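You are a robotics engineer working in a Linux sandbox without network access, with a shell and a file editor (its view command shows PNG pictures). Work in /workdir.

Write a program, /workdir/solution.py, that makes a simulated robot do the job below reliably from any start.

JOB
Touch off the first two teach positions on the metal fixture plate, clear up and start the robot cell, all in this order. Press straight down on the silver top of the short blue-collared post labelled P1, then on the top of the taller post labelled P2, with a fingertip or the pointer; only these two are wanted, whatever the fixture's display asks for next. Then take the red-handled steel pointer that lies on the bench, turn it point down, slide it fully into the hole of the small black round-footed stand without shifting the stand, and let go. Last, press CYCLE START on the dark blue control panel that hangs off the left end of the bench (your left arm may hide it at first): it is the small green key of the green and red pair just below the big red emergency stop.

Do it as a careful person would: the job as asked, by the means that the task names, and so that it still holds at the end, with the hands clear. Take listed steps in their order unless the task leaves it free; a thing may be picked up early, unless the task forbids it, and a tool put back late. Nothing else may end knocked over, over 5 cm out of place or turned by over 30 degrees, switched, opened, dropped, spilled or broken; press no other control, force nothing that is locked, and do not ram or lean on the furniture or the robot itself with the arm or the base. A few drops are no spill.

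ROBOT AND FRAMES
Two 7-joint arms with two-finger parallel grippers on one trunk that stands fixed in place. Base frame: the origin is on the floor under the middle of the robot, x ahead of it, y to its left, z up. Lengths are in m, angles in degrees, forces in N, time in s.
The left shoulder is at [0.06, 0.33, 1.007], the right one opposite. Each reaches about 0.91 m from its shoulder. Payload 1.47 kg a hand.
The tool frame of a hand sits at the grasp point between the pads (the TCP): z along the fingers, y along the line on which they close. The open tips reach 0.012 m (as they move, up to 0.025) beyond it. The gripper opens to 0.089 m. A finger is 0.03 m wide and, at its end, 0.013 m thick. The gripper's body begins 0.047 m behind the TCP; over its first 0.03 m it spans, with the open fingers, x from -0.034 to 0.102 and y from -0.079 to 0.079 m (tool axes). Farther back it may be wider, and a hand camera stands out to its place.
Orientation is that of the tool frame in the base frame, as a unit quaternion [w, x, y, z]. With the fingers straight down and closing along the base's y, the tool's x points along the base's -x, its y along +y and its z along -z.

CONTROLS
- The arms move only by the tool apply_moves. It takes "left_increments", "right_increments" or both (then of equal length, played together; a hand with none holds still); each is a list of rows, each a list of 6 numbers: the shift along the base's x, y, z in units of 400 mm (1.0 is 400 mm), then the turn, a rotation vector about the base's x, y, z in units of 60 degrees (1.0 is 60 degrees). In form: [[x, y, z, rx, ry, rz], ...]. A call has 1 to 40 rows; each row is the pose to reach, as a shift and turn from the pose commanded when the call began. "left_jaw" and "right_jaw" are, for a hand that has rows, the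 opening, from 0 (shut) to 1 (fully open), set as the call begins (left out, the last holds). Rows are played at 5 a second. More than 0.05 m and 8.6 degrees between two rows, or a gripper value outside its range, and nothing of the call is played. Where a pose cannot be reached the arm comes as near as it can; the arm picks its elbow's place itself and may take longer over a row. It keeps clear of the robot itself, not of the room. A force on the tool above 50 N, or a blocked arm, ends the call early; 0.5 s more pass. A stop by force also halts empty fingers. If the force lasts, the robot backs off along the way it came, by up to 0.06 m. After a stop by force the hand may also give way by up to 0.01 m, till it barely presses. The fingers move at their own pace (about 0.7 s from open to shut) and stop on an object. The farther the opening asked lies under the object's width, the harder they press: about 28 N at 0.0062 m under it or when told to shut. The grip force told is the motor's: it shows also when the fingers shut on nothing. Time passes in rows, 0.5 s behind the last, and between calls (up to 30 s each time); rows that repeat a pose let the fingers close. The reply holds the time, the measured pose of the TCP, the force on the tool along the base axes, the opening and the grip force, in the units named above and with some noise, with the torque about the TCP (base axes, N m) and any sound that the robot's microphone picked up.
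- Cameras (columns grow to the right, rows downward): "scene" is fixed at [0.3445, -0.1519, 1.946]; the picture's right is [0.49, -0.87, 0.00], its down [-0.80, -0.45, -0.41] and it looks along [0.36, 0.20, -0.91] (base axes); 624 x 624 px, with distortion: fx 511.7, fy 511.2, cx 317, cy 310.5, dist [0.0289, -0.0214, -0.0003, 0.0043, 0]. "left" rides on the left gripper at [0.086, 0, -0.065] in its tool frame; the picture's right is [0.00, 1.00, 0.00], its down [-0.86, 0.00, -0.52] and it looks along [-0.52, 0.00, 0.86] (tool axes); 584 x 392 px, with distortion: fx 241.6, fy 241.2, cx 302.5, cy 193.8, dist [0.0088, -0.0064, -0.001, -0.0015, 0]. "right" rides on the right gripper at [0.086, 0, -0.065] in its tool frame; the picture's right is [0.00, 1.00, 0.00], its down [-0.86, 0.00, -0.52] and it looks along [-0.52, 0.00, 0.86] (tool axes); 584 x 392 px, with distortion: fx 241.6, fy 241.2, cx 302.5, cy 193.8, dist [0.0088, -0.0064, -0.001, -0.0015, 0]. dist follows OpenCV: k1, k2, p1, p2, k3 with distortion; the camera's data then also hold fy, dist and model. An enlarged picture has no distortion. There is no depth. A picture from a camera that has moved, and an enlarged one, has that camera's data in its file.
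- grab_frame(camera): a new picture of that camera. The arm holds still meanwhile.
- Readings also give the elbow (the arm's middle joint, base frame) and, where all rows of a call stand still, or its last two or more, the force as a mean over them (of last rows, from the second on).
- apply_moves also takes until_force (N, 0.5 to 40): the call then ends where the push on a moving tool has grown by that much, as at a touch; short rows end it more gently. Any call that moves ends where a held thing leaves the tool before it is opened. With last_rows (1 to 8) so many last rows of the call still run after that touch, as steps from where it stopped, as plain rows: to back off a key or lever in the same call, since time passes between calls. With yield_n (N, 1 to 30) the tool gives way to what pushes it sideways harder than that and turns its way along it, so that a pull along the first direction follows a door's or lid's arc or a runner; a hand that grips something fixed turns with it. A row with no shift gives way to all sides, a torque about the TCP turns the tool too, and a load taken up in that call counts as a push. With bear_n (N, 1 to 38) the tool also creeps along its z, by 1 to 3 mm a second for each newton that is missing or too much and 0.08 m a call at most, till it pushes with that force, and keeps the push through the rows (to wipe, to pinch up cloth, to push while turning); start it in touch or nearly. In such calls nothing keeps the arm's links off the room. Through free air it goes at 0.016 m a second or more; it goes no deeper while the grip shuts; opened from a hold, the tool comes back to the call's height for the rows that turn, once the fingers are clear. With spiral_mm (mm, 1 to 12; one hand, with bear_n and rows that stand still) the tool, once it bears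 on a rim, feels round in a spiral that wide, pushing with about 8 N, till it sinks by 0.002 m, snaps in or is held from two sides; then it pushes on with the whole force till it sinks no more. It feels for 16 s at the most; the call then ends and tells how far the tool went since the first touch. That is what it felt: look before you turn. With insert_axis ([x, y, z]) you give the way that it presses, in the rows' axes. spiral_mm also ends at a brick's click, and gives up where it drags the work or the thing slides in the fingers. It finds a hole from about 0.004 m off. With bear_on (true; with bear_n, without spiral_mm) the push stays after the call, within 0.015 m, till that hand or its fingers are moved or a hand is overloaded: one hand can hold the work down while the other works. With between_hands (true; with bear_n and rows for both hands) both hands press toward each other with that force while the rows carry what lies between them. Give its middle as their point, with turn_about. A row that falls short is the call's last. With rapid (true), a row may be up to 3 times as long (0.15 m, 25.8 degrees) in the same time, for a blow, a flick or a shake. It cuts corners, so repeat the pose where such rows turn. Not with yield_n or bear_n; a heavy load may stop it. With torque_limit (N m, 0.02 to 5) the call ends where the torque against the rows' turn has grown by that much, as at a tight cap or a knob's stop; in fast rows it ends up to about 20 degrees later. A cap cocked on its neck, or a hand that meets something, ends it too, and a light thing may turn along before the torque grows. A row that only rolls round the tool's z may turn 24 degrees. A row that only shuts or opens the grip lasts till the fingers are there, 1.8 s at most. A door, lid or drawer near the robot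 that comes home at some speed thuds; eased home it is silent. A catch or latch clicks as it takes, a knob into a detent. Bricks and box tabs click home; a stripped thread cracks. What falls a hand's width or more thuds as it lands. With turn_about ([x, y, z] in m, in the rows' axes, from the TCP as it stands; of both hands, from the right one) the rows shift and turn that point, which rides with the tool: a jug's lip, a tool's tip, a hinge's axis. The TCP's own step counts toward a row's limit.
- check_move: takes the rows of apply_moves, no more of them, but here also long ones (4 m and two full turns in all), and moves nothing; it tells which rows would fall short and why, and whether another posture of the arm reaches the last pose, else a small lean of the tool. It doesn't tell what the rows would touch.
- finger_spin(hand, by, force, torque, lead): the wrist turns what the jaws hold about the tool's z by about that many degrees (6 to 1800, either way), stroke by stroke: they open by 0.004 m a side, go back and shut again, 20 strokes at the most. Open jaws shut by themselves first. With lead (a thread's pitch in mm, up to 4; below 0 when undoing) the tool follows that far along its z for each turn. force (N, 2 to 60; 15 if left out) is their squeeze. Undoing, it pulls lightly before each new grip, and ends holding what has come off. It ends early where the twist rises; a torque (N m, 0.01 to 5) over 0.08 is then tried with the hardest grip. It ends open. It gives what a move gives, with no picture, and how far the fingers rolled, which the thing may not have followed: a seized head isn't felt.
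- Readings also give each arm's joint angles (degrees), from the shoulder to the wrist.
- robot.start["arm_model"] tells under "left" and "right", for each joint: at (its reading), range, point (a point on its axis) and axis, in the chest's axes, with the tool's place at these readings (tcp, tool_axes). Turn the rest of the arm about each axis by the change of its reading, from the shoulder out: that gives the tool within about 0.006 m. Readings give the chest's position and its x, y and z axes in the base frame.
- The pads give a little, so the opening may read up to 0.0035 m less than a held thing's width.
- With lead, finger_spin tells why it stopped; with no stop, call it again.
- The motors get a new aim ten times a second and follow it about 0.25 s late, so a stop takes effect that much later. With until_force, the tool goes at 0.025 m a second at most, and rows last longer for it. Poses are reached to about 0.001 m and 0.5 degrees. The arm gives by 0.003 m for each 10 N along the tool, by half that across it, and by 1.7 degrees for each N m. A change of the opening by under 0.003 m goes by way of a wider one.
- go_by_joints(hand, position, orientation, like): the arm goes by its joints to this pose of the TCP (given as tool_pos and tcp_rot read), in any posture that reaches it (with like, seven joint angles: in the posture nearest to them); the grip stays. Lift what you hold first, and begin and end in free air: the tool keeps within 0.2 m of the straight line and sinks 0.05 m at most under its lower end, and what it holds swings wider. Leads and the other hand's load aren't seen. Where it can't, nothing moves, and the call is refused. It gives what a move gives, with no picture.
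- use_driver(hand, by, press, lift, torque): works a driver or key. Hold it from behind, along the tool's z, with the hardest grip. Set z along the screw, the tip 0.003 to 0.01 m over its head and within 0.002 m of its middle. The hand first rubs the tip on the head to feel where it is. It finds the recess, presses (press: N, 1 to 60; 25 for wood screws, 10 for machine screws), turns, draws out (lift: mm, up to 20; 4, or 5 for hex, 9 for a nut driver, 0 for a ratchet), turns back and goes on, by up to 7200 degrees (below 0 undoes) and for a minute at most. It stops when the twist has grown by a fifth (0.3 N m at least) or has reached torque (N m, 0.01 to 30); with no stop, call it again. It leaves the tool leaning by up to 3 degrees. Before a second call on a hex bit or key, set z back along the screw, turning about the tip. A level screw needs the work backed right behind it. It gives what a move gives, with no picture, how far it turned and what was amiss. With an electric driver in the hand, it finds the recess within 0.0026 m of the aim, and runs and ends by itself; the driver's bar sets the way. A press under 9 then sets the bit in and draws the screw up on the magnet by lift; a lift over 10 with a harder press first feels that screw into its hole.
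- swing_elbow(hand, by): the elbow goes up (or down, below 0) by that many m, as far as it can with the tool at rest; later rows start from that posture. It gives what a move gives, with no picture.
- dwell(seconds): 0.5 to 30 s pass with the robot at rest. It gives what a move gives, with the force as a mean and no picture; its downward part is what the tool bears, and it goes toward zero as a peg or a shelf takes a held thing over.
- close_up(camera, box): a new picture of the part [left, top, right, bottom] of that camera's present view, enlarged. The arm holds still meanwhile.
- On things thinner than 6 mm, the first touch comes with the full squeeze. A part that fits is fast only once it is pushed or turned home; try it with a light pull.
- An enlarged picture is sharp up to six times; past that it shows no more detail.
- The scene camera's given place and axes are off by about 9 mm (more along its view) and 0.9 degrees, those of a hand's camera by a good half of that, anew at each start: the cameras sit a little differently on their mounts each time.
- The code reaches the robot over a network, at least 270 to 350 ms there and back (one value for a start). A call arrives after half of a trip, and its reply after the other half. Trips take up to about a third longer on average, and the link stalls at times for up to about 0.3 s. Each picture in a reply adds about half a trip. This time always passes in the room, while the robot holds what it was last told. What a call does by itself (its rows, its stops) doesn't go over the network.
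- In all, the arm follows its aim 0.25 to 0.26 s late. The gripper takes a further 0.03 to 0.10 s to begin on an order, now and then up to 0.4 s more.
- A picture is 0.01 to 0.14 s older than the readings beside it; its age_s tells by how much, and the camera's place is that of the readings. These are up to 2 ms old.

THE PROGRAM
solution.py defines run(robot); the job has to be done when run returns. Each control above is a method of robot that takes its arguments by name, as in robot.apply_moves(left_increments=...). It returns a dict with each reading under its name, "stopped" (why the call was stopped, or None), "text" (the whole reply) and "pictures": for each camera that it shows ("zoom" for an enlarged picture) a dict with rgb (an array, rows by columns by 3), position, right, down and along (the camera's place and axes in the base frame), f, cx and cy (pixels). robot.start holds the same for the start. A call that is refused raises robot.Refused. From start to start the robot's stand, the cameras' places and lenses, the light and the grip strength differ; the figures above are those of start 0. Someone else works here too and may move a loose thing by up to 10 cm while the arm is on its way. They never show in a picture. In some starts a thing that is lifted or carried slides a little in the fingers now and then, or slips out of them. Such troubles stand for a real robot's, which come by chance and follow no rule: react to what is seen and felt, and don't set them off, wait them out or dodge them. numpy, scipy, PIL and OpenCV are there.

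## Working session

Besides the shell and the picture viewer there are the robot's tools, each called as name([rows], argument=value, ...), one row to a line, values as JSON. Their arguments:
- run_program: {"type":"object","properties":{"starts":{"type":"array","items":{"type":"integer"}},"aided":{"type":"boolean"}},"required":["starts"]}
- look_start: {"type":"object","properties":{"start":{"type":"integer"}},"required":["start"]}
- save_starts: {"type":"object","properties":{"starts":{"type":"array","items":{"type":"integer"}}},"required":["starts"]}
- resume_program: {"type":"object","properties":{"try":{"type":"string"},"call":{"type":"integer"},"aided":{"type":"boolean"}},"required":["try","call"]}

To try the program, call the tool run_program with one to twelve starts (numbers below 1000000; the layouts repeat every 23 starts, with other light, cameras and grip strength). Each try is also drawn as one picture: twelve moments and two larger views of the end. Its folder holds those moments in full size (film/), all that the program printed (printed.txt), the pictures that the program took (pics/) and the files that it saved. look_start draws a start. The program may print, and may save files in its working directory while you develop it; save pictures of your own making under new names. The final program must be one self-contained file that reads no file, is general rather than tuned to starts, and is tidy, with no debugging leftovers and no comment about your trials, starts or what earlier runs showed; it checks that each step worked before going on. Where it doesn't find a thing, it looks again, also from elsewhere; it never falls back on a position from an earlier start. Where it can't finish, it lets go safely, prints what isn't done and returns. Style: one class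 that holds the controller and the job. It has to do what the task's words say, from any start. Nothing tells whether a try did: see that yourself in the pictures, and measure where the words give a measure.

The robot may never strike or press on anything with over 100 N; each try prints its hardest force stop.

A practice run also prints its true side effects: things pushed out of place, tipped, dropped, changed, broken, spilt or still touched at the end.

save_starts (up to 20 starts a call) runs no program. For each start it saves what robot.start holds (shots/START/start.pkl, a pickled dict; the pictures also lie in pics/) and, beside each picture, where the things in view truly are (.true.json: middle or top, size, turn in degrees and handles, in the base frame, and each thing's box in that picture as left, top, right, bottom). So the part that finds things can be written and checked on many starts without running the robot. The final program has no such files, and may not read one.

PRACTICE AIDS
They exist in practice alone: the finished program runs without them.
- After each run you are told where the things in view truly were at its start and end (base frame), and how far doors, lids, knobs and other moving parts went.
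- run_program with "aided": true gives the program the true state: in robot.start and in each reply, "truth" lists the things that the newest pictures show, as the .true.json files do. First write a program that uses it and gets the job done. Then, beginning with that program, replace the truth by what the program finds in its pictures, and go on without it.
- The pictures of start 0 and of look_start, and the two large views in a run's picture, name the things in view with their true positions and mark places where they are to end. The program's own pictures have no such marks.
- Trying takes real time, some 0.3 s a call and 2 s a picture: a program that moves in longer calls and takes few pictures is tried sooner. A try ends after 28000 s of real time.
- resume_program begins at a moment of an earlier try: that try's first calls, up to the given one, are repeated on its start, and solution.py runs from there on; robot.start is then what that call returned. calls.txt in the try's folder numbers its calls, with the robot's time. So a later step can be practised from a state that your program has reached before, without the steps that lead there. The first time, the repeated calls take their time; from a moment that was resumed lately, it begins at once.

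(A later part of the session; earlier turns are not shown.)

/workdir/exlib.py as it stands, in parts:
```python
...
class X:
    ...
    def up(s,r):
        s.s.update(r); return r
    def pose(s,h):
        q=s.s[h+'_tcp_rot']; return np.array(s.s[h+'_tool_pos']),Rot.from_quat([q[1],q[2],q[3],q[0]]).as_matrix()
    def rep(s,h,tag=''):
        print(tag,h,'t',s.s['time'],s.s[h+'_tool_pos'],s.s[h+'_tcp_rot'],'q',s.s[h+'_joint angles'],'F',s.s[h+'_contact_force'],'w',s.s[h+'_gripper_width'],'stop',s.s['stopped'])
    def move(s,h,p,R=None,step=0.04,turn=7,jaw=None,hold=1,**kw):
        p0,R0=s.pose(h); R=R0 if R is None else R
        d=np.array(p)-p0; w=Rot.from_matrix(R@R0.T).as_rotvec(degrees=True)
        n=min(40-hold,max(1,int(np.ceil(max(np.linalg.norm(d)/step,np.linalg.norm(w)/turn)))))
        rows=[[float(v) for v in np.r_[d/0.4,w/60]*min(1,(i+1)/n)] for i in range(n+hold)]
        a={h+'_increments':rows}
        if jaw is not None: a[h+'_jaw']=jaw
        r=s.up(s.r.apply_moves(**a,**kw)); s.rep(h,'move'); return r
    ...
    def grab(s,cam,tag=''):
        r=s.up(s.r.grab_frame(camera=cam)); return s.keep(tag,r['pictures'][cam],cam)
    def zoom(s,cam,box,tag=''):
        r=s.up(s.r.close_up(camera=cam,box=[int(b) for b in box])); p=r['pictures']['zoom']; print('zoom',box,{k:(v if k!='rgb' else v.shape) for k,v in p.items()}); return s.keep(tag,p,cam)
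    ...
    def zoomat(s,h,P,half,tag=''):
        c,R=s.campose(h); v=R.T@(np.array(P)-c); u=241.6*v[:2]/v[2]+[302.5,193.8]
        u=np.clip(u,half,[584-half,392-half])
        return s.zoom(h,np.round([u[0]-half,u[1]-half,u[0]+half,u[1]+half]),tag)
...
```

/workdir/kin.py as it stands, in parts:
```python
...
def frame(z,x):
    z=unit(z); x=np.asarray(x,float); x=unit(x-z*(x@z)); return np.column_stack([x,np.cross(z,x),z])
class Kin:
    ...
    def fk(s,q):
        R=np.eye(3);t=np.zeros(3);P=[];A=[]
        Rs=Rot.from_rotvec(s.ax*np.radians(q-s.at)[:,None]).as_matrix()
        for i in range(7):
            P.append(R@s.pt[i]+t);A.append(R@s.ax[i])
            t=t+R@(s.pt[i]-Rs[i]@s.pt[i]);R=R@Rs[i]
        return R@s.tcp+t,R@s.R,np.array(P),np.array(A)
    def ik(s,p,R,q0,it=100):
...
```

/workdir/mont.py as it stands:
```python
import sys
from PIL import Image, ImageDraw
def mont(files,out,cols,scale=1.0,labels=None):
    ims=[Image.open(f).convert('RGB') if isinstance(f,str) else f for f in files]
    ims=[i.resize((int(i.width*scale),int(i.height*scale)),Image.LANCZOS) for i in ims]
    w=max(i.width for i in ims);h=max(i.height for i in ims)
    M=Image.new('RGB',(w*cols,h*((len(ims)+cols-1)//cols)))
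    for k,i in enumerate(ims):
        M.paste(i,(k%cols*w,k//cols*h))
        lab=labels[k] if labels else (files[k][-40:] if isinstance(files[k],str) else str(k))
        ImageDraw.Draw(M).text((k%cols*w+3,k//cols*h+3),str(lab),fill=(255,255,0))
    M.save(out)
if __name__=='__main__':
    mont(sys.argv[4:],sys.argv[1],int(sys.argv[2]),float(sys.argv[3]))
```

View /workdir/v/a.png

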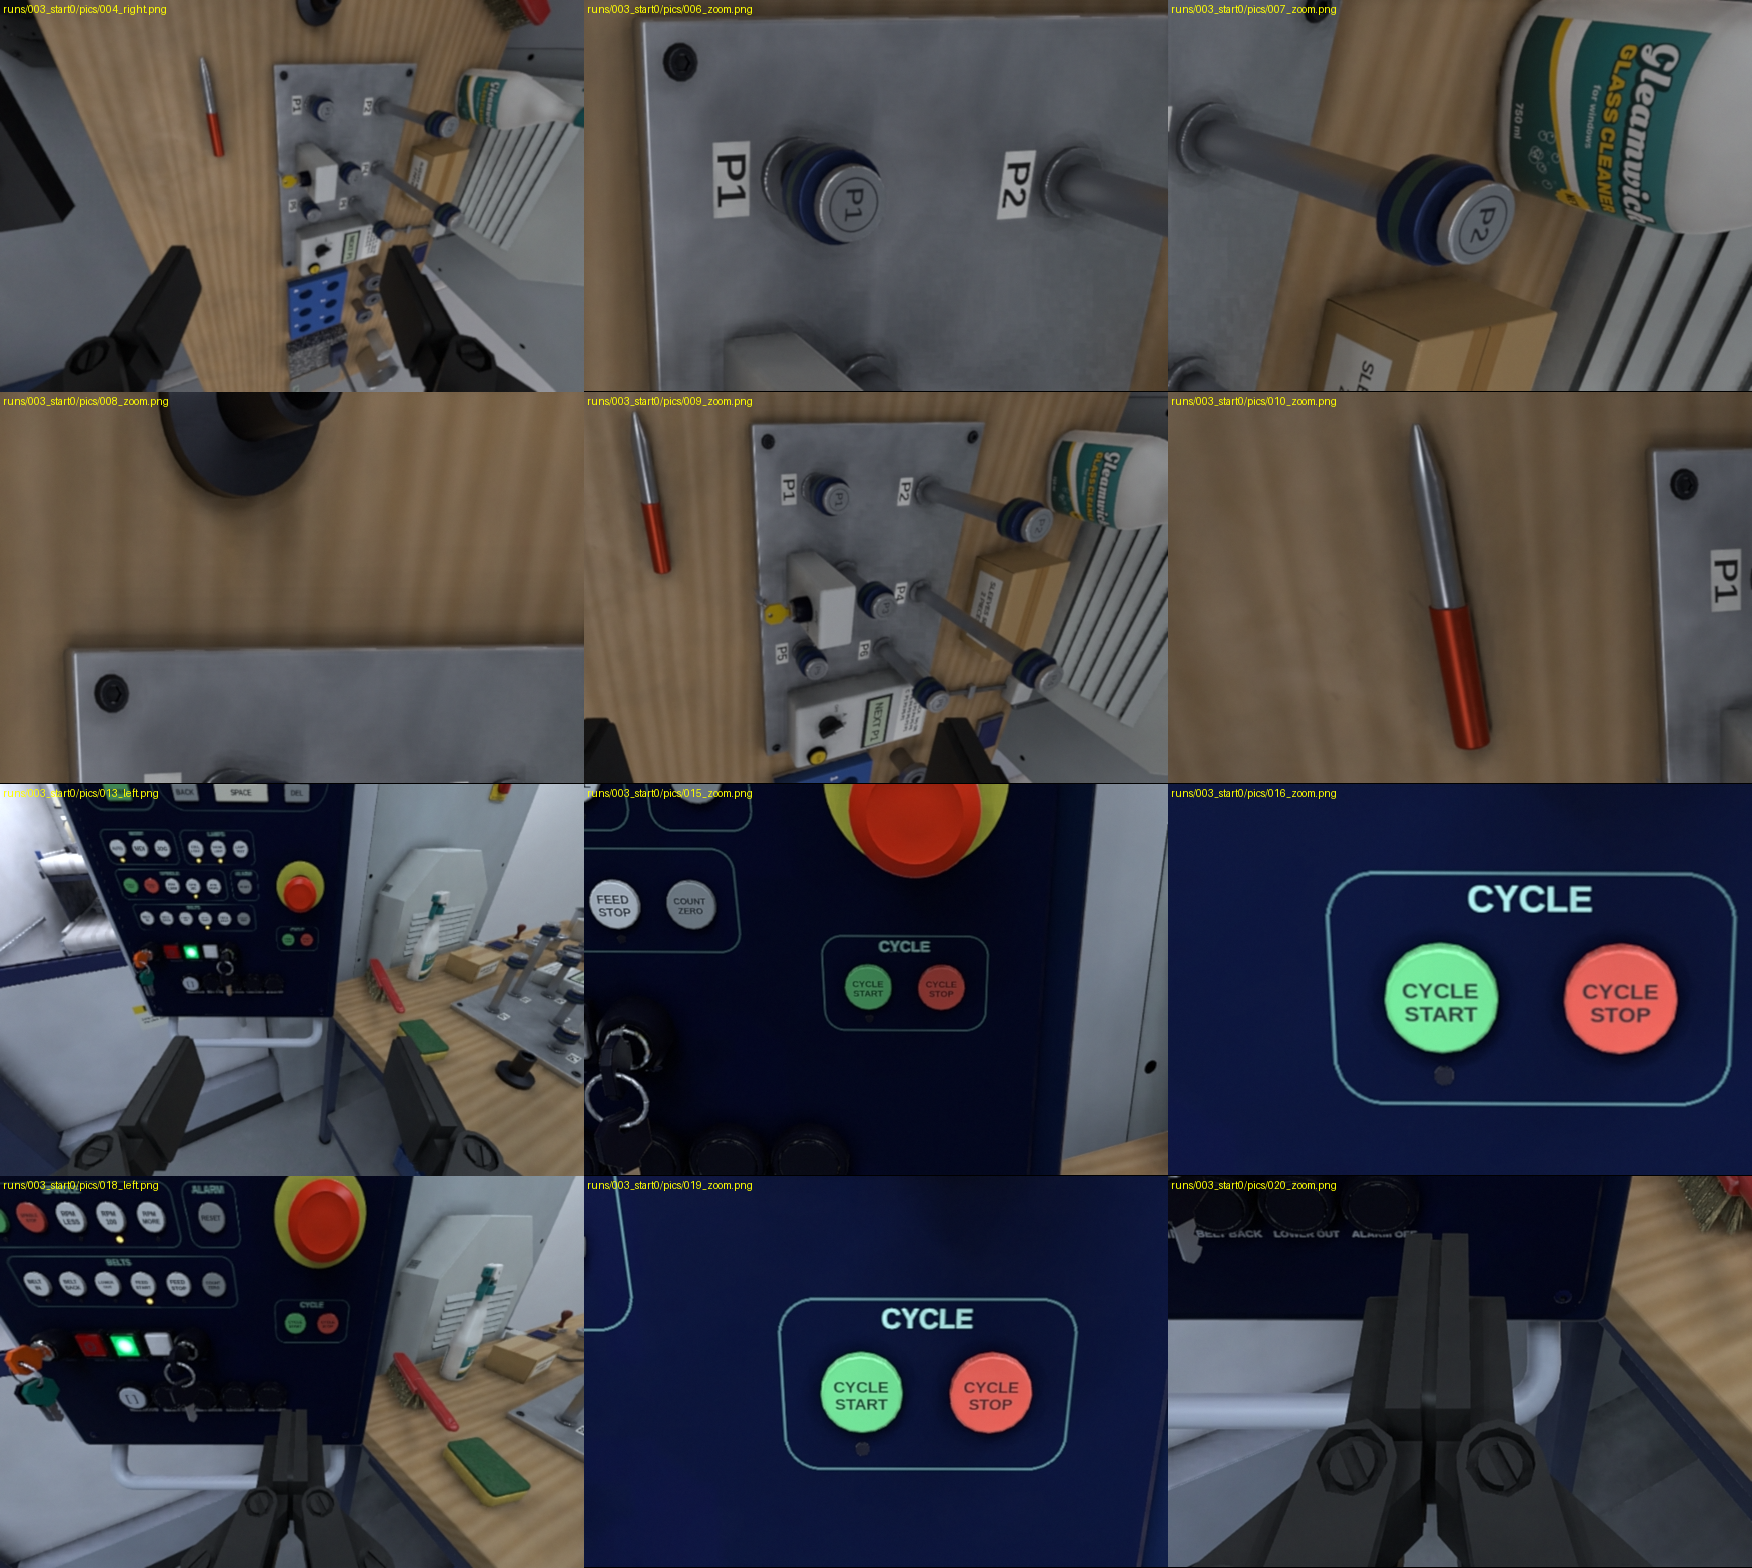

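```bash
cd /workdir; cat > k2.py <<'E'
from kin import *
np.set_printoptions(precision=2,suppress=True,linewidth=200)
st=pickle.load(open('shots/0/start.pkl','rb'))
K=Kin(st,'right')
def path(q,p1,R1,n=20):
    p0,R0=K.fk(q)[:2]; w=Rot.from_matrix(R1@R0.T).as_rotvec(); worst=0; tr=0
    for i in range(1,n+1):
        q2,e=K.ik(p0+(np.array(p1)-p0)*i/n,Rot.from_rotvec(w*i/n).as_matrix()@R0,q); worst=max(worst,e); tr=max(tr,np.abs(q2-q).max()); q=q2
    return q,worst,tr
for t in (15,20,25,30,35):
  for z in (1.045,1.09):
    tt=np.radians(t); q,e,tr=path(K.at,[.5,-.25,1.2],frame([0.35,0,-1],[0,1,0])); q,e,tr=path(q,[.785-.02*np.sin(tt),-.25,z],frame([np.sin(tt),0,-np.cos(tt)],[0,1,0])); print('P2',t,z,q,round(e,4))
a=np.radians(40)
q,e,tr=path(K.at,[.5,-.25,1.2],frame([0.35,0,-1],[0,1,0]))
q,e,tr=path(q,[.48,-.29,.88],frame([0,np.sin(a),-np.cos(a)],[0,0,1])); print('pick',q,e,tr)
q,e,tr=path(q,[.48,-.25,1.0],K.fk(q)[1]); print('lift',q,e,tr)
for az in (-90,-60,-45,-30,-15,0,15,30,45):
    A=np.radians(az); R=frame([np.cos(a)*np.cos(A),np.cos(a)*np.sin(A),-np.sin(a)],[0,0,-1])
    q1,e1,t1=path(q,[.5,-.15,1.03],R); q2,e2,t2=path(q1,[.64,-.1,1.03],R);q3,e3,t3=path(q2,[.64,-.1,.96],R)
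    print(az,q1,q3,np.array([e1,e2,e3])*1000,round(t1),K.fk(q3)[2][[3,5]].ravel())
E
python3 k2.py
```

```text
P2 15 1.045 [ 10.22  46.66  -8.19  40.86   4.67  77.81 -85.02] 0.0001
P2 15 1.09 [  7.61  49.83  -2.4   28.15   0.24  86.57 -83.69] 0.0102
P2 20 1.045 [ 11.97  37.29  -8.49  58.81   3.39  64.3  -84.82] 0.0
P2 20 1.09 [ 11.03  40.86  -8.49  45.36   3.79  74.15 -84.83] 0.0001
P2 25 1.045 [ 13.03  31.57  -8.58  70.28   2.06  53.57 -84.16] 0.0
P2 25 1.09 [ 12.6   32.7   -8.72  61.12   2.32  61.6  -84.36] 0.0
P2 30 1.045 [ 13.76  27.38  -8.62  79.29   0.56  43.78 -83.15] 0.0
P2 30 1.09 [ 13.58  27.37  -8.79  71.96   0.79  51.12 -83.48] 0.0
P2 35 1.045 [ 14.27  24.23  -8.67  86.79  -1.28  34.48 -81.69] 0.0
P2 35 1.09 [ 14.25  23.43  -8.83  80.59  -0.97  41.46 -82.22] 0.0
pick [  20.21    6.12  -33.51  130.78   47.61   65.11 -132.54] 4.7624033643524464e-06 4.123906615385593
lift [  23.13   -8.16  -30.22  125.68   37.9    71.29 -112.4 ] 5.745200662968824e-05 1.0744183845028203
-90 [ 42.71  22.4   -1.8   85.4  -36.43 106.3  -48.64] [ 44.23  74.05 -49.93  17.54   0.73 115.6  -72.7 ] [ 0.01 26.87 12.03] 5 [ 0.3  -0.16  1.06  0.56  0.07  1.13]
-60 [ 37.19   4.4    7.21 111.3  -48.78  84.04 -61.25] [ 35.26  34.94   4.1   80.02 -52.4   81.2  -64.81] [0.   0.1  0.01] 5 [ 0.23 -0.21  1.22  0.5   0.01  1.14]
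-45 [ 32.25  -4.61  10.44 122.78 -53.41  70.31 -69.15] [ 30.73  25.72   7.16  95.23 -59.71  66.62 -68.65] [0.   0.   0.02] 5 [ 0.21 -0.24  1.25  0.47 -0.03  1.14]
-30 [ 26.18 -13.17  12.17 132.85 -56.89  54.13 -78.63] [ 24.92  18.62   9.38 106.61 -67.19  51.36 -73.35] [0.   0.   0.02] 5 [ 0.19 -0.26  1.27  0.45 -0.08  1.14]
-15 [ 18.82 -20.14  12.47 141.03 -58.62  35.64 -90.49] [ 17.64  13.89  11.27 114.22 -75.23  35.22 -78.52] [0.   0.   0.03] 6 [ 0.17 -0.28  1.28  0.45 -0.13  1.13]
0 [  10.35  -24.09   12.17  147.28  -54.85   15.91 -108.24] [  8.17  12.21  14.27 117.63 -84.15  18.87 -83.85] [0.04 0.1  0.05] 8 [ 0.17 -0.3   1.28  0.46 -0.18  1.12]
15 [  13.88  -24.19    4.02  152.87  -33.7     1.61 -143.39] [ 12.05  13.4    2.67 116.63 -91.07   0.12 -89.62] [0.06 0.1  0.03] 6 [ 0.18 -0.3   1.28  0.48 -0.22  1.12]
30 [  46.82  -26.59  -30.22  153.72  -23.76    0.92 -173.  ] [ 162.1   -16.16 -145.13  127.71  -26.99  -10.39 -169.49] [0.1  0.1  0.09] 8 [ 0.19 -0.34  1.28  0.44 -0.23  1.06]
45 [  79.36  -45.85  -64.76  147.58  -51.67   15.01 -173.  ] [ 127.92  -41.88 -109.2   120.15  -61.32    5.81 -167.51] [0.09 0.1  0.06] 10 [ 0.23 -0.46  1.21  0.48 -0.28  1.06]
```

```bash
cd /workdir; cat exlib.py > solution.py; cat >> solution.py <<'E'
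def truth(x,tag=''):
    for t in x.s.get('truth',[]):
        if t['name'] in('teach pointer','pointer stand') or tag=='all': print('   T',{k:v for k,v in t.items() if k!='box'})
def run(robot):
    x=X(robot)
    D=frame([0,0,-1],[0,1,0])
    x.move('right',[0.50,-0.2,1.1],D,jaw=0)
    x.move('right',[0.52,-0.14,0.90],D)
    r=x.move('right',[0.52,-0.14,0.86],D,until_force=3); print(r['text'])
    x.up(robot.dwell(seconds=0.5)); x.rep('right','dwell')
    x.move('right',[0.52,-0.14,1.0],D)
    t=np.radians(25); T=frame([np.sin(t),0,-np.cos(t)],[0,1,0])
    x.move('right',[0.645,-0.24,0.99],D)
    x.move('right',[0.645,-0.24,0.96],D)
    for z in np.arange(0.952,0.938,-0.0015):
        x.move('right',[0.645,-0.24,z],D,hold=3)
        if abs(x.s['right_contact_force'][2])>14: break
    x.grab('right','p1 pressed')
    x.move('right',[0.645,-0.24,1.0],D)
    x.move('right',[0.62,-0.24,1.12],T)
    x.grab('right','after'); x.zoomat('right',[.645,-.24,.925],49,'p1'); truth(x,'all')
    x.move('right',[0.782,-0.25,1.09],T)
    x.move('right',[0.782,-0.25,1.06],T)
    r=x.move('right',[0.782,-0.25,1.035],T,until_force=8,step=0.003); print(r['text'])
    x.up(robot.dwell(seconds=0.5)); x.rep('right','dwell')
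    x.move('right',[0.782,-0.25,1.1],T)
    x.move('right',[0.62,-0.2,1.12],T,jaw=1)
    x.grab('right','after2'); x.zoomat('right',[.75,-.25,1.0],80,'p2')
    x.move('right',[0.55,-0.08,1.05],T)
    x.grab('right','stand'); x.zoomat('right',[.65,-.1,.88],49,'stand'); 
    a=np.radians(40); G=frame([0,np.sin(a),-np.cos(a)],[0,0,1])
    x.move('right',[0.48,-0.28,1.0],G,jaw=0.5)
    x.grab('right','pre'); truth(x)
    x.move('right',[0.48,-0.285,0.92],G)
    x.grab('right','pre2'); truth(x)
    x.move('right',[0.48,-0.285,0.86],G,until_force=3,step=0.004)
    x.up(robot.dwell(seconds=0.5)); x.rep('right','dwell')
    p=x.pose('right')[0]
    x.move('right',p+[0,0,0.003],G)
    x.move('right',p+[0,0,0.003],G,jaw=0,hold=5)
    x.grab('right','held'); truth(x)
    x.move('right',p+[0,0,0.06],G,hold=4)
    x.grab('right','lift'); truth(x)
    A=np.radians(-30); R=frame([np.cos(a)*np.cos(A),np.cos(a)*np.sin(A),-np.sin(a)],[0,0,-1])
    x.move('right',[.5,-.2,1.0],R,turn=5)
    x.grab('right','turned'); truth(x)
    x.move('right',[.635,-.09,1.05],R)
    x.grab('right','over'); truth(x); x.zoom('right',[200,0,400,200]); x.zoomat('right',[.65,-.1,.9],49); x.grab('scene')
E
```

```text
(no output)
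```

run_program(starts=[0], aided=true)

```text
start 0: the program ran to its end; ended at 78 s after 51 calls; force stops 0; side effects: pointer is still touched; picture: runs/004_start0/film.png
truly, at the start (base frame, m): touch pad one middle [0.645, -0.24, 0.921], slid to -0.0 (shut 0.0, open 0.005); touch pad two middle [0.785, -0.25, 1.021], slid to -0.0 (shut 0.0, open 0.005); teach pointer middle [0.48, -0.242, 0.859], turned 0.0 degrees; pointer stand top [0.65, -0.1, 0.854], turned -90.0 degrees; cycle start key middle [0.88, 0.274, 1.118], slid to -0.0 (shut 0.0, open 0.002)
truly, at the end (base frame, m): touch pad one middle [0.645, -0.24, 0.921], slid to -0.0 (shut 0.0, open 0.005); touch pad two middle [0.785, -0.25, 1.021], slid to -0.0 (shut 0.0, open 0.005); teach pointer middle [0.655, -0.101, 1.008], turned 60.0 degrees; pointer stand top [0.65, -0.1, 0.854], turned -90.0 degrees; cycle start key middle [0.88, 0.274, 1.118], slid to -0.0 (shut 0.0, open 0.002); pointer stand middle [0.65, -0.1, 0.88], turned -90.0 degrees; sponge middle [0.79, 0.0, 0.866]; touch pad three middle [0.685, -0.34, 0.961], slid to -0.0 (shut 0.0, open 0.005); fixture key switch middle [0.601, -0.34, 0.941], turned to 90.0 degrees (shut 0.0, open 90.0); fixture key middle [0.587, -0.34, 0.941], turned -3.0 degrees; plain spare fixture key middle [0.571, -0.339, 0.909], turned to 0.0 degrees (shut 0.0, open 80.0); touch pad four middle [0.8, -0.38, 1.071], slid to -0.0 (shut 0.0, open 0.005); touch pad five middle [0.635, -0.44, 0.911], slid to -0.0 (shut 0.0, open 0.005); spray bottle trigger middle [0.997, -0.206, 1.075], turned to -0.0 degrees (shut 0.0, open 20.0); hand brush middle [0.96, -0.04, 0.889], turned -28.0 degrees; touch pad six middle [0.755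, -0.46, 0.991], slid to -0.0 (shut 0.0, open 0.005)
truly, parts that move: touch pad one slides from 0 (shut) to 5 (open) mm: -0 at the start, -0 to 5 on the way, -0 at the end; touch pad two slides from 0 (shut) to 5 (open) mm: -0 at the start, -0 to 3.9 on the way, -0 at the end; cycle start key slides from 0 (shut) to 2 (open) mm: -0 at the start, -0 to -0 on the way, -0 at the end; fixture key switch turns from 0 (shut) to 90 (open) degrees: 90 at the start, 90 to 90 on the way, 90 at the end; plain spare fixture key turns from 0 (shut) to 80 (open) degrees: 0 at the start, 0 to 0 on the way, 0 at the end; touch pad three slides from 0 (shut) to 5 (open) mm: -0 at the start, -0 to -0 on the way, -0 at the end; touch pad five slides from 0 (shut) to 5 (open) mm: -0 at the start, -0 to -0 on the way, -0 at the end; touch pad four slides from 0 (shut) to 5 (open) mm: -0 at the start, -0 to -0 on the way, -0 at the end
': 0.0, 'tilt': 90, 'foot_top_z': [0.85, 0.868]}
   T {'name': 'pointer stand', 'top': [0.65, -0.1, 0.854], 'size': [0.019, 0.019], 'yaw': -90.0}
   T {'name': 'pointer stand', 'centre': [0.65, -0.1, 0.88], 'size': [0.06, 0.06, 0.06], 'yaw': -90.0, 'tilt': 0, 'foot_top_z': [0.85, 0.91]}
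move right t 66.8 [0.4797, -0.2854, 0.9372] [-0.241, 0.666, 0.664, 0.241] q [17.1, -1.3, -29.8, 128.7, 41.5, 68.8, -123.6] F [0.3, -0.3, -1.1] w 0.018 stop None
   T {'name': 'teach pointer', 'centre': [0.48, -0.243, 0.915], 'size': [0.018, 0.018, 0.145], 'yaw': 0.0, 'tilt': 90, 'foot_top_z': [0.906, 0.924]}
   T {'name': 'pointer stand', 'top': [0.65, -0.1, 0.854], 'size': [0.019, 0.019], 'yaw': -90.0}
   T {'name': 'pointer stand', 'centre': [0.65, -0.1, 0.88], 'size': [0.06, 0.06, 0.06], 'yaw': -90.0, 'tilt': 0, 'foot_top_z': [0.85, 0.91]}
move right t 72.6 [0.5001, -0.1997, 1.0005] [0.407, 0.234, 0.876, -0.111] q [16.0, -17.1, 14.4, 141.2, -60.2, 44.9, -78.5] F [0.2, 0.2, -1.4] w 0.018 stop None
   T {'name': 'teach pointer', 'centre': [0.519, -0.211, 0.958], 'size': [0.018, 0.018, 0.145], 'yaw': 60.0, 'tilt': 0, 'foot_top_z': [0.885, 1.03]}
   T {'name': 'pointer stand', 'top': [0.65, -0.1, 0.854], 'size': [0.019, 0.019], 'yaw': -90.0}
   T {'name': 'pointer stand', 'centre': [0.65, -0.1, 0.88], 'size': [0.06, 0.06, 0.06], 'yaw': -90.0, 'tilt': 0, 'foot_top_z': [0.85, 0.91]}
move right t 75.2 [0.6357, -0.0892, 1.0506] [0.406, 0.234, 0.876, -0.11] q [19.1, 14.0, 18.6, 99.9, -60.5, 59.8, -84.3] F [0.3, -0.6, -1.5] w 0.018 stop None
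   T {'name': 'teach pointer', 'centre': [0.655, -0.101, 1.008], 'size': [0.018, 0.018, 0.145], 'yaw': 60.0, 'tilt': 0, 'foot_top_z': [0.935, 1.08]}
   T {'name': 'pointer stand', 'top': [0.65, -0.1, 0.854], 'size': [0.019, 0.019], 'yaw': -90.0}
   T {'name': 'pointer stand', 'centre': [0.65, -0.1, 0.88], 'size': [0.06, 0.06, 0.06], 'yaw': -90.0, 'tilt': 0, 'foot_top_z': [0.85, 0.91]}
zoom [200, 0, 400, 200] {'position': array([ 0.5445, -0.0374,  1.0257]), 'right': array([ 0.4995,  0.8663, -0.0026]), 'down': array([ 0.1378, -0.0765,  0.9875]), 'along': array([ 0.8553, -0.4936, -0.1575]), 'f': 474.0, 'cx': 296.5, 'cy': 379.1, 'age_s': 0.023, 'rgb': (391, 584, 3)}
zoom [250.   0. 348.  98.] {'position': array([ 0.5445, -0.0374,  1.0256]), 'right': array([ 0.4995,  0.8663, -0.0026]), 'down': array([ 0.1378, -0.0765,  0.9875]), 'along': array([ 0.8553, -0.4936, -0.1575]), 'f': 969.0, 'cx': 305.3, 'cy': 774.7, 'age_s': 0.043, 'rgb': (391, 584, 3)}
```

```bash
cd /workdir; grep -v '^left_\|^chest\|^zoom\|^right_\|^right joints\|pointer stand' runs/004_start0/printed.txt | sed -E 's/ q \[[^]]*\]//' | cut -c1-200 | head -70; python3 mont.py v/a.png 3 1 $(ls runs/004_start0/pics/*.png | grep -v 'scene\|000_')
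```

```text
move right t 3.6 [0.5002, -0.1992, 1.0993] [-0.002, 0.707, 0.707, -0.002] F [0.1, -0.6, 0.5] w 0.0002 stop None
move right t 5.8 [0.5207, -0.1413, 0.9] [0.001, 0.706, 0.708, 0.0] F [0.3, 0.8, 0.1] w 0.0002 stop None
move right t 8.1 [0.5199, -0.1391, 0.8744] [0.001, 0.706, 0.708, 0.001] F [0.5, -0.5, 1.3] w 0.0002 stop stopped in row 2 (right hand): the force on the tool changed by as much as was asked; the comma
time: 8.1
stopped in row 2 (right hand): the force on the tool changed by as much as was asked; the commanded pose now lies on the row's line, as far along as the tool got
dwell right t 9.5 [0.52, -0.1392, 0.8744] [0.001, 0.707, 0.707, 0.001] F [0.5, 0.1, 0.0] w 0.0002 stop None
move right t 11.3 [0.5196, -0.1404, 1.0001] [0.001, 0.707, 0.707, 0.001] F [-0.8, -0.2, -0.4] w 0.0002 stop None
move right t 13.4 [0.6452, -0.2405, 0.9889] [0.001, 0.707, 0.707, 0.001] F [0.4, 0.1, 0.8] w 0.0002 stop None
move right t 14.6 [0.6439, -0.2398, 0.9596] [-0.001, 0.706, 0.708, -0.002] F [0.1, 0.0, 0.2] w 0.0002 stop None
move right t 16.3 [0.6456, -0.2404, 0.9529] [0.0, 0.709, 0.705, 0.001] F [-0.1, 0.4, 0.2] w 0.0002 stop None
move right t 18.0 [0.6455, -0.2397, 0.9507] [-0.001, 0.706, 0.708, 0.001] F [0.0, -0.9, 0.3] w 0.0002 stop None
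move right t 19.6 [0.6448, -0.2398, 0.9492] [0.0, 0.706, 0.708, 0.001] F [0.0, 0.1, 0.1] w 0.0002 stop None
move right t 21.3 [0.6447, -0.2399, 0.9477] [0.0, 0.709, 0.705, 0.001] F [0.4, 0.4, 1.1] w 0.0002 stop None
move right t 23.0 [0.6447, -0.2399, 0.9465] [-0.001, 0.706, 0.708, -0.002] F [1.1, -0.9, 1.4] w 0.0002 stop None
move right t 24.6 [0.6448, -0.24, 0.9449] [0.0, 0.709, 0.705, 0.001] F [-0.6, 1.2, 1.8] w 0.0002 stop None
move right t 26.3 [0.645, -0.24, 0.9443] [0.002, 0.706, 0.708, -0.001] F [-0.8, -0.5, 5.4] w 0.0002 stop None
move right t 27.9 [0.6451, -0.24, 0.9443] [0.001, 0.706, 0.708, -0.001] F [-2.7, -0.3, 8.7] w 0.0002 stop None
move right t 29.6 [0.6451, -0.2402, 0.9442] [-0.002, 0.707, 0.708, 0.002] F [-6.1, -0.5, 13.6] w 0.0002 stop None
move right t 31.2 [0.6452, -0.24, 0.9441] [0.003, 0.709, 0.705, 0.0] F [-9.8, -1.4, 22.1] w 0.0002 stop None
move right t 33.2 [0.6457, -0.2393, 0.9853] [-0.004, 0.705, 0.709, -0.003] F [0.1, -0.7, -0.7] w 0.0002 stop None
move right t 35.1 [0.6196, -0.2407, 1.1203] [0.153, 0.69, 0.69, 0.156] F [-0.3, -1.1, 0.4] w 0.0002 stop None
   T {'name': 'touch pad one', 'centre': [0.645, -0.24, 0.921], 'handles': [[0.645, -0.24, 0.925]], 'moves': 'slides', 'axis': [0.0, 0.0, -1.0], 'now': -0.0, 'shut_open': [0.0, 0.005]}
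   T {'name': 'touch pad two', 'centre': [0.785, -0.25, 1.021], 'handles': [[0.785, -0.25, 1.025]], 'moves': 'slides', 'axis': [0.0, 0.0, -1.0], 'now': -0.0, 'shut_open': [0.0, 0.005]}
   T {'name': 'teach pointer', 'centre': [0.48, -0.242, 0.859], 'size': [0.018, 0.018, 0.145], 'yaw': 0.0, 'tilt': 90, 'foot_top_z': [0.85, 0.868]}
   T {'name': 'cycle start key', 'centre': [0.88, 0.274, 1.118], 'handles': [[0.878, 0.275, 1.118]], 'moves': 'slides', 'axis': [0.9, -0.44, 0.0], 'now': -0.0, 'shut_open': [0.0, 0.002]}
   T {'name': 'touch pad three', 'centre': [0.685, -0.34, 0.961], 'handles': [[0.685, -0.34, 0.965]], 'moves': 'slides', 'axis': [0.0, 0.0, -1.0], 'now': -0.0, 'shut_open': [0.0, 0.005]}
   T {'name': 'fixture key switch', 'centre': [0.601, -0.34, 0.941], 'moves': 'turns', 'axis': [1.0, 0.0, 0.0], 'pivot': [0.611, -0.34, 0.941], 'now': 90.0, 'shut_open': [0.0, 90.0]}
   T {'name': 'fixture key', 'centre': [0.587, -0.34, 0.941], 'size': [0.004, 0.021, 0.043], 'yaw': -3.0, 'tilt': 90, 'foot_top_z': [0.939, 0.943]}
   T {'name': 'touch pad four', 'centre': [0.8, -0.38, 1.071], 'handles': [[0.8, -0.38, 1.075]], 'moves': 'slides', 'axis': [0.0, 0.0, -1.0], 'now': -0.0, 'shut_open': [0.0, 0.005]}
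   T {'name': 'plain spare fixture key', 'centre': [0.571, -0.339, 0.909], 'moves': 'turns', 'axis': [0.0, -1.0, -0.02], 'pivot': [0.571, -0.34, 0.919], 'now': 0.0, 'shut_open': [0.0, 80.0]}
   T {'name': 'touch pad six', 'centre': [0.755, -0.46, 0.991], 'handles': [[0.755, -0.46, 0.995]], 'moves': 'slides', 'axis': [0.0, 0.0, -1.0], 'now': -0.0, 'shut_open': [0.0, 0.005]}
   T {'name': 'touch pad five', 'centre': [0.635, -0.44, 0.911], 'handles': [[0.635, -0.44, 0.915]], 'moves': 'slides', 'axis': [0.0, 0.0, -1.0], 'now': -0.0, 'shut_open': [0.0, 0.005]}
   T {'name': 'path selector', 'centre': [0.655, -0.535, 0.919], 'handles': [[0.655, -0.535, 0.924]], 'moves': 'turns', 'axis': [0.0, 0.0, -1.0], 'pivot': [0.655, -0.535, 0.911], 'now': 40.0, 'shut_op
   T {'name': 'spray bottle trigger', 'centre': [0.997, -0.206, 1.075], 'handles': [[0.995, -0.199, 1.07]], 'moves': 'turns', 'axis': [-0.94, -0.34, 0.0], 'pivot': [0.999, -0.209, 1.098], 'now': -0.0,
   T {'name': 'sponge', 'centre': [0.79, 0.0, 0.866], 'corners': [[0.841, 0.017, 0.853], [0.754, 0.041, 0.853], [0.739, -0.017, 0.853], [0.826, -0.041, 0.879]], 'top_z': 0.882}
move right t 38.3 [0.7823, -0.2504, 1.0888] [0.155, 0.692, 0.688, 0.152] F [0.1, -0.4, -0.4] w 0.0002 stop None
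move right t 39.5 [0.7813, -0.249, 1.0595] [0.154, 0.689, 0.691, 0.153] F [0.2, 0.5, -0.2] w 0.0002 stop None
move right t 42.5 [0.782, -0.2499, 1.0459] [0.155, 0.689, 0.69, 0.157] F [-0.3, -0.7, 2.9] w 0.0002 stop stopped in row 10 (right hand): the force on the tool changed by as much as was asked; the comm
time: 42.5
heard: click
stopped in row 10 (right hand): the force on the tool changed by as much as was asked; the commanded pose now lies on the row's line, as far along as the tool got
dwell right t 43.8 [0.782, -0.2499, 1.046] [0.155, 0.689, 0.69, 0.157] F [0.1, -0.3, 3.4] w 0.0002 stop None
move right t 45.2 [0.7823, -0.2498, 1.0983] [0.151, 0.69, 0.691, 0.151] F [0.3, -0.3, -0.4] w 0.0002 stop None
move right t 47.3 [0.6198, -0.1996, 1.1207] [0.153, 0.69, 0.69, 0.154] F [0.8, 0.4, 0.0] w 0.0886 stop None
move right t 50.2 [0.55, -0.0799, 1.0502] [0.153, 0.69, 0.69, 0.154] F [0.2, 0.0, 0.5] w 0.0886 stop None
move right t 53.7 [0.481, -0.28, 0.9997] [-0.24, 0.666, 0.664, 0.241] F [0.4, 0.4, -0.1] w 0.044 stop None
   T {'name': 'teach pointer', 'centre': [0.48, -0.242, 0.859], 'size': [0.018, 0.018, 0.145], 'yaw': 0.0, 'tilt': 90, 'foot_top_z': [0.85, 0.868]}
move right t 55.7 [0.4793, -0.286, 0.9193] [-0.243, 0.664, 0.664, 0.241] F [0.3, -0.5, -0.1] w 0.044 stop None
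   T {'name': 'teach pointer', 'centre': [0.48, -0.242, 0.859], 'size': [0.018, 0.018, 0.145], 'yaw': 0.0, 'tilt': 90, 'foot_top_z': [0.85, 0.868]}
move right t 59.5 [0.4802, -0.2853, 0.8777] [-0.243, 0.665, 0.664, 0.242] F [-0.7, -1.5, 0.3] w 0.044 stop stopped in row 12 (right hand): the force on the tool changed by as much as was asked; the co
dwell right t 60.9 [0.4801, -0.2852, 0.8777] [-0.243, 0.665, 0.664, 0.242] F [-0.2, 0.5, 0.0] w 0.044 stop None
move right t 62.1 [0.4791, -0.285, 0.8801] [-0.243, 0.664, 0.664, 0.241] F [0.2, 0.7, -0.7] w 0.044 stop None
move right t 64.3 [0.4804, -0.2857, 0.8814] [-0.24, 0.664, 0.665, 0.244] F [-1.1, 0.3, -0.3] w 0.018 stop None
   T {'name': 'teach pointer', 'centre': [0.481, -0.243, 0.859], 'size': [0.018, 0.018, 0.145], 'yaw': 0.0, 'tilt': 90, 'foot_top_z': [0.85, 0.868]}
move right t 66.8 [0.4797, -0.2854, 0.9372] [-0.241, 0.666, 0.664, 0.241] F [0.3, -0.3, -1.1] w 0.018 stop None
   T {'name': 'teach pointer', 'centre': [0.48, -0.243, 0.915], 'size': [0.018, 0.018, 0.145], 'yaw': 0.0, 'tilt': 90, 'foot_top_z': [0.906, 0.924]}
move right t 72.6 [0.5001, -0.1997, 1.0005] [0.407, 0.234, 0.876, -0.111] F [0.2, 0.2, -1.4] w 0.018 stop None
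   T {'name': 'teach pointer', 'centre': [0.519, -0.211, 0.958], 'size': [0.018, 0.018, 0.145], 'yaw': 60.0, 'tilt': 0, 'foot_top_z': [0.885, 1.03]}
move right t 75.2 [0.6357, -0.0892, 1.0506] [0.406, 0.234, 0.876, -0.11] F [0.3, -0.6, -1.5] w 0.018 stop None
   T {'name': 'teach pointer', 'centre': [0.655, -0.101, 1.008], 'size': [0.018, 0.018, 0.145], 'yaw': 60.0, 'tilt': 0, 'foot_top_z': [0.935, 1.08]}
```

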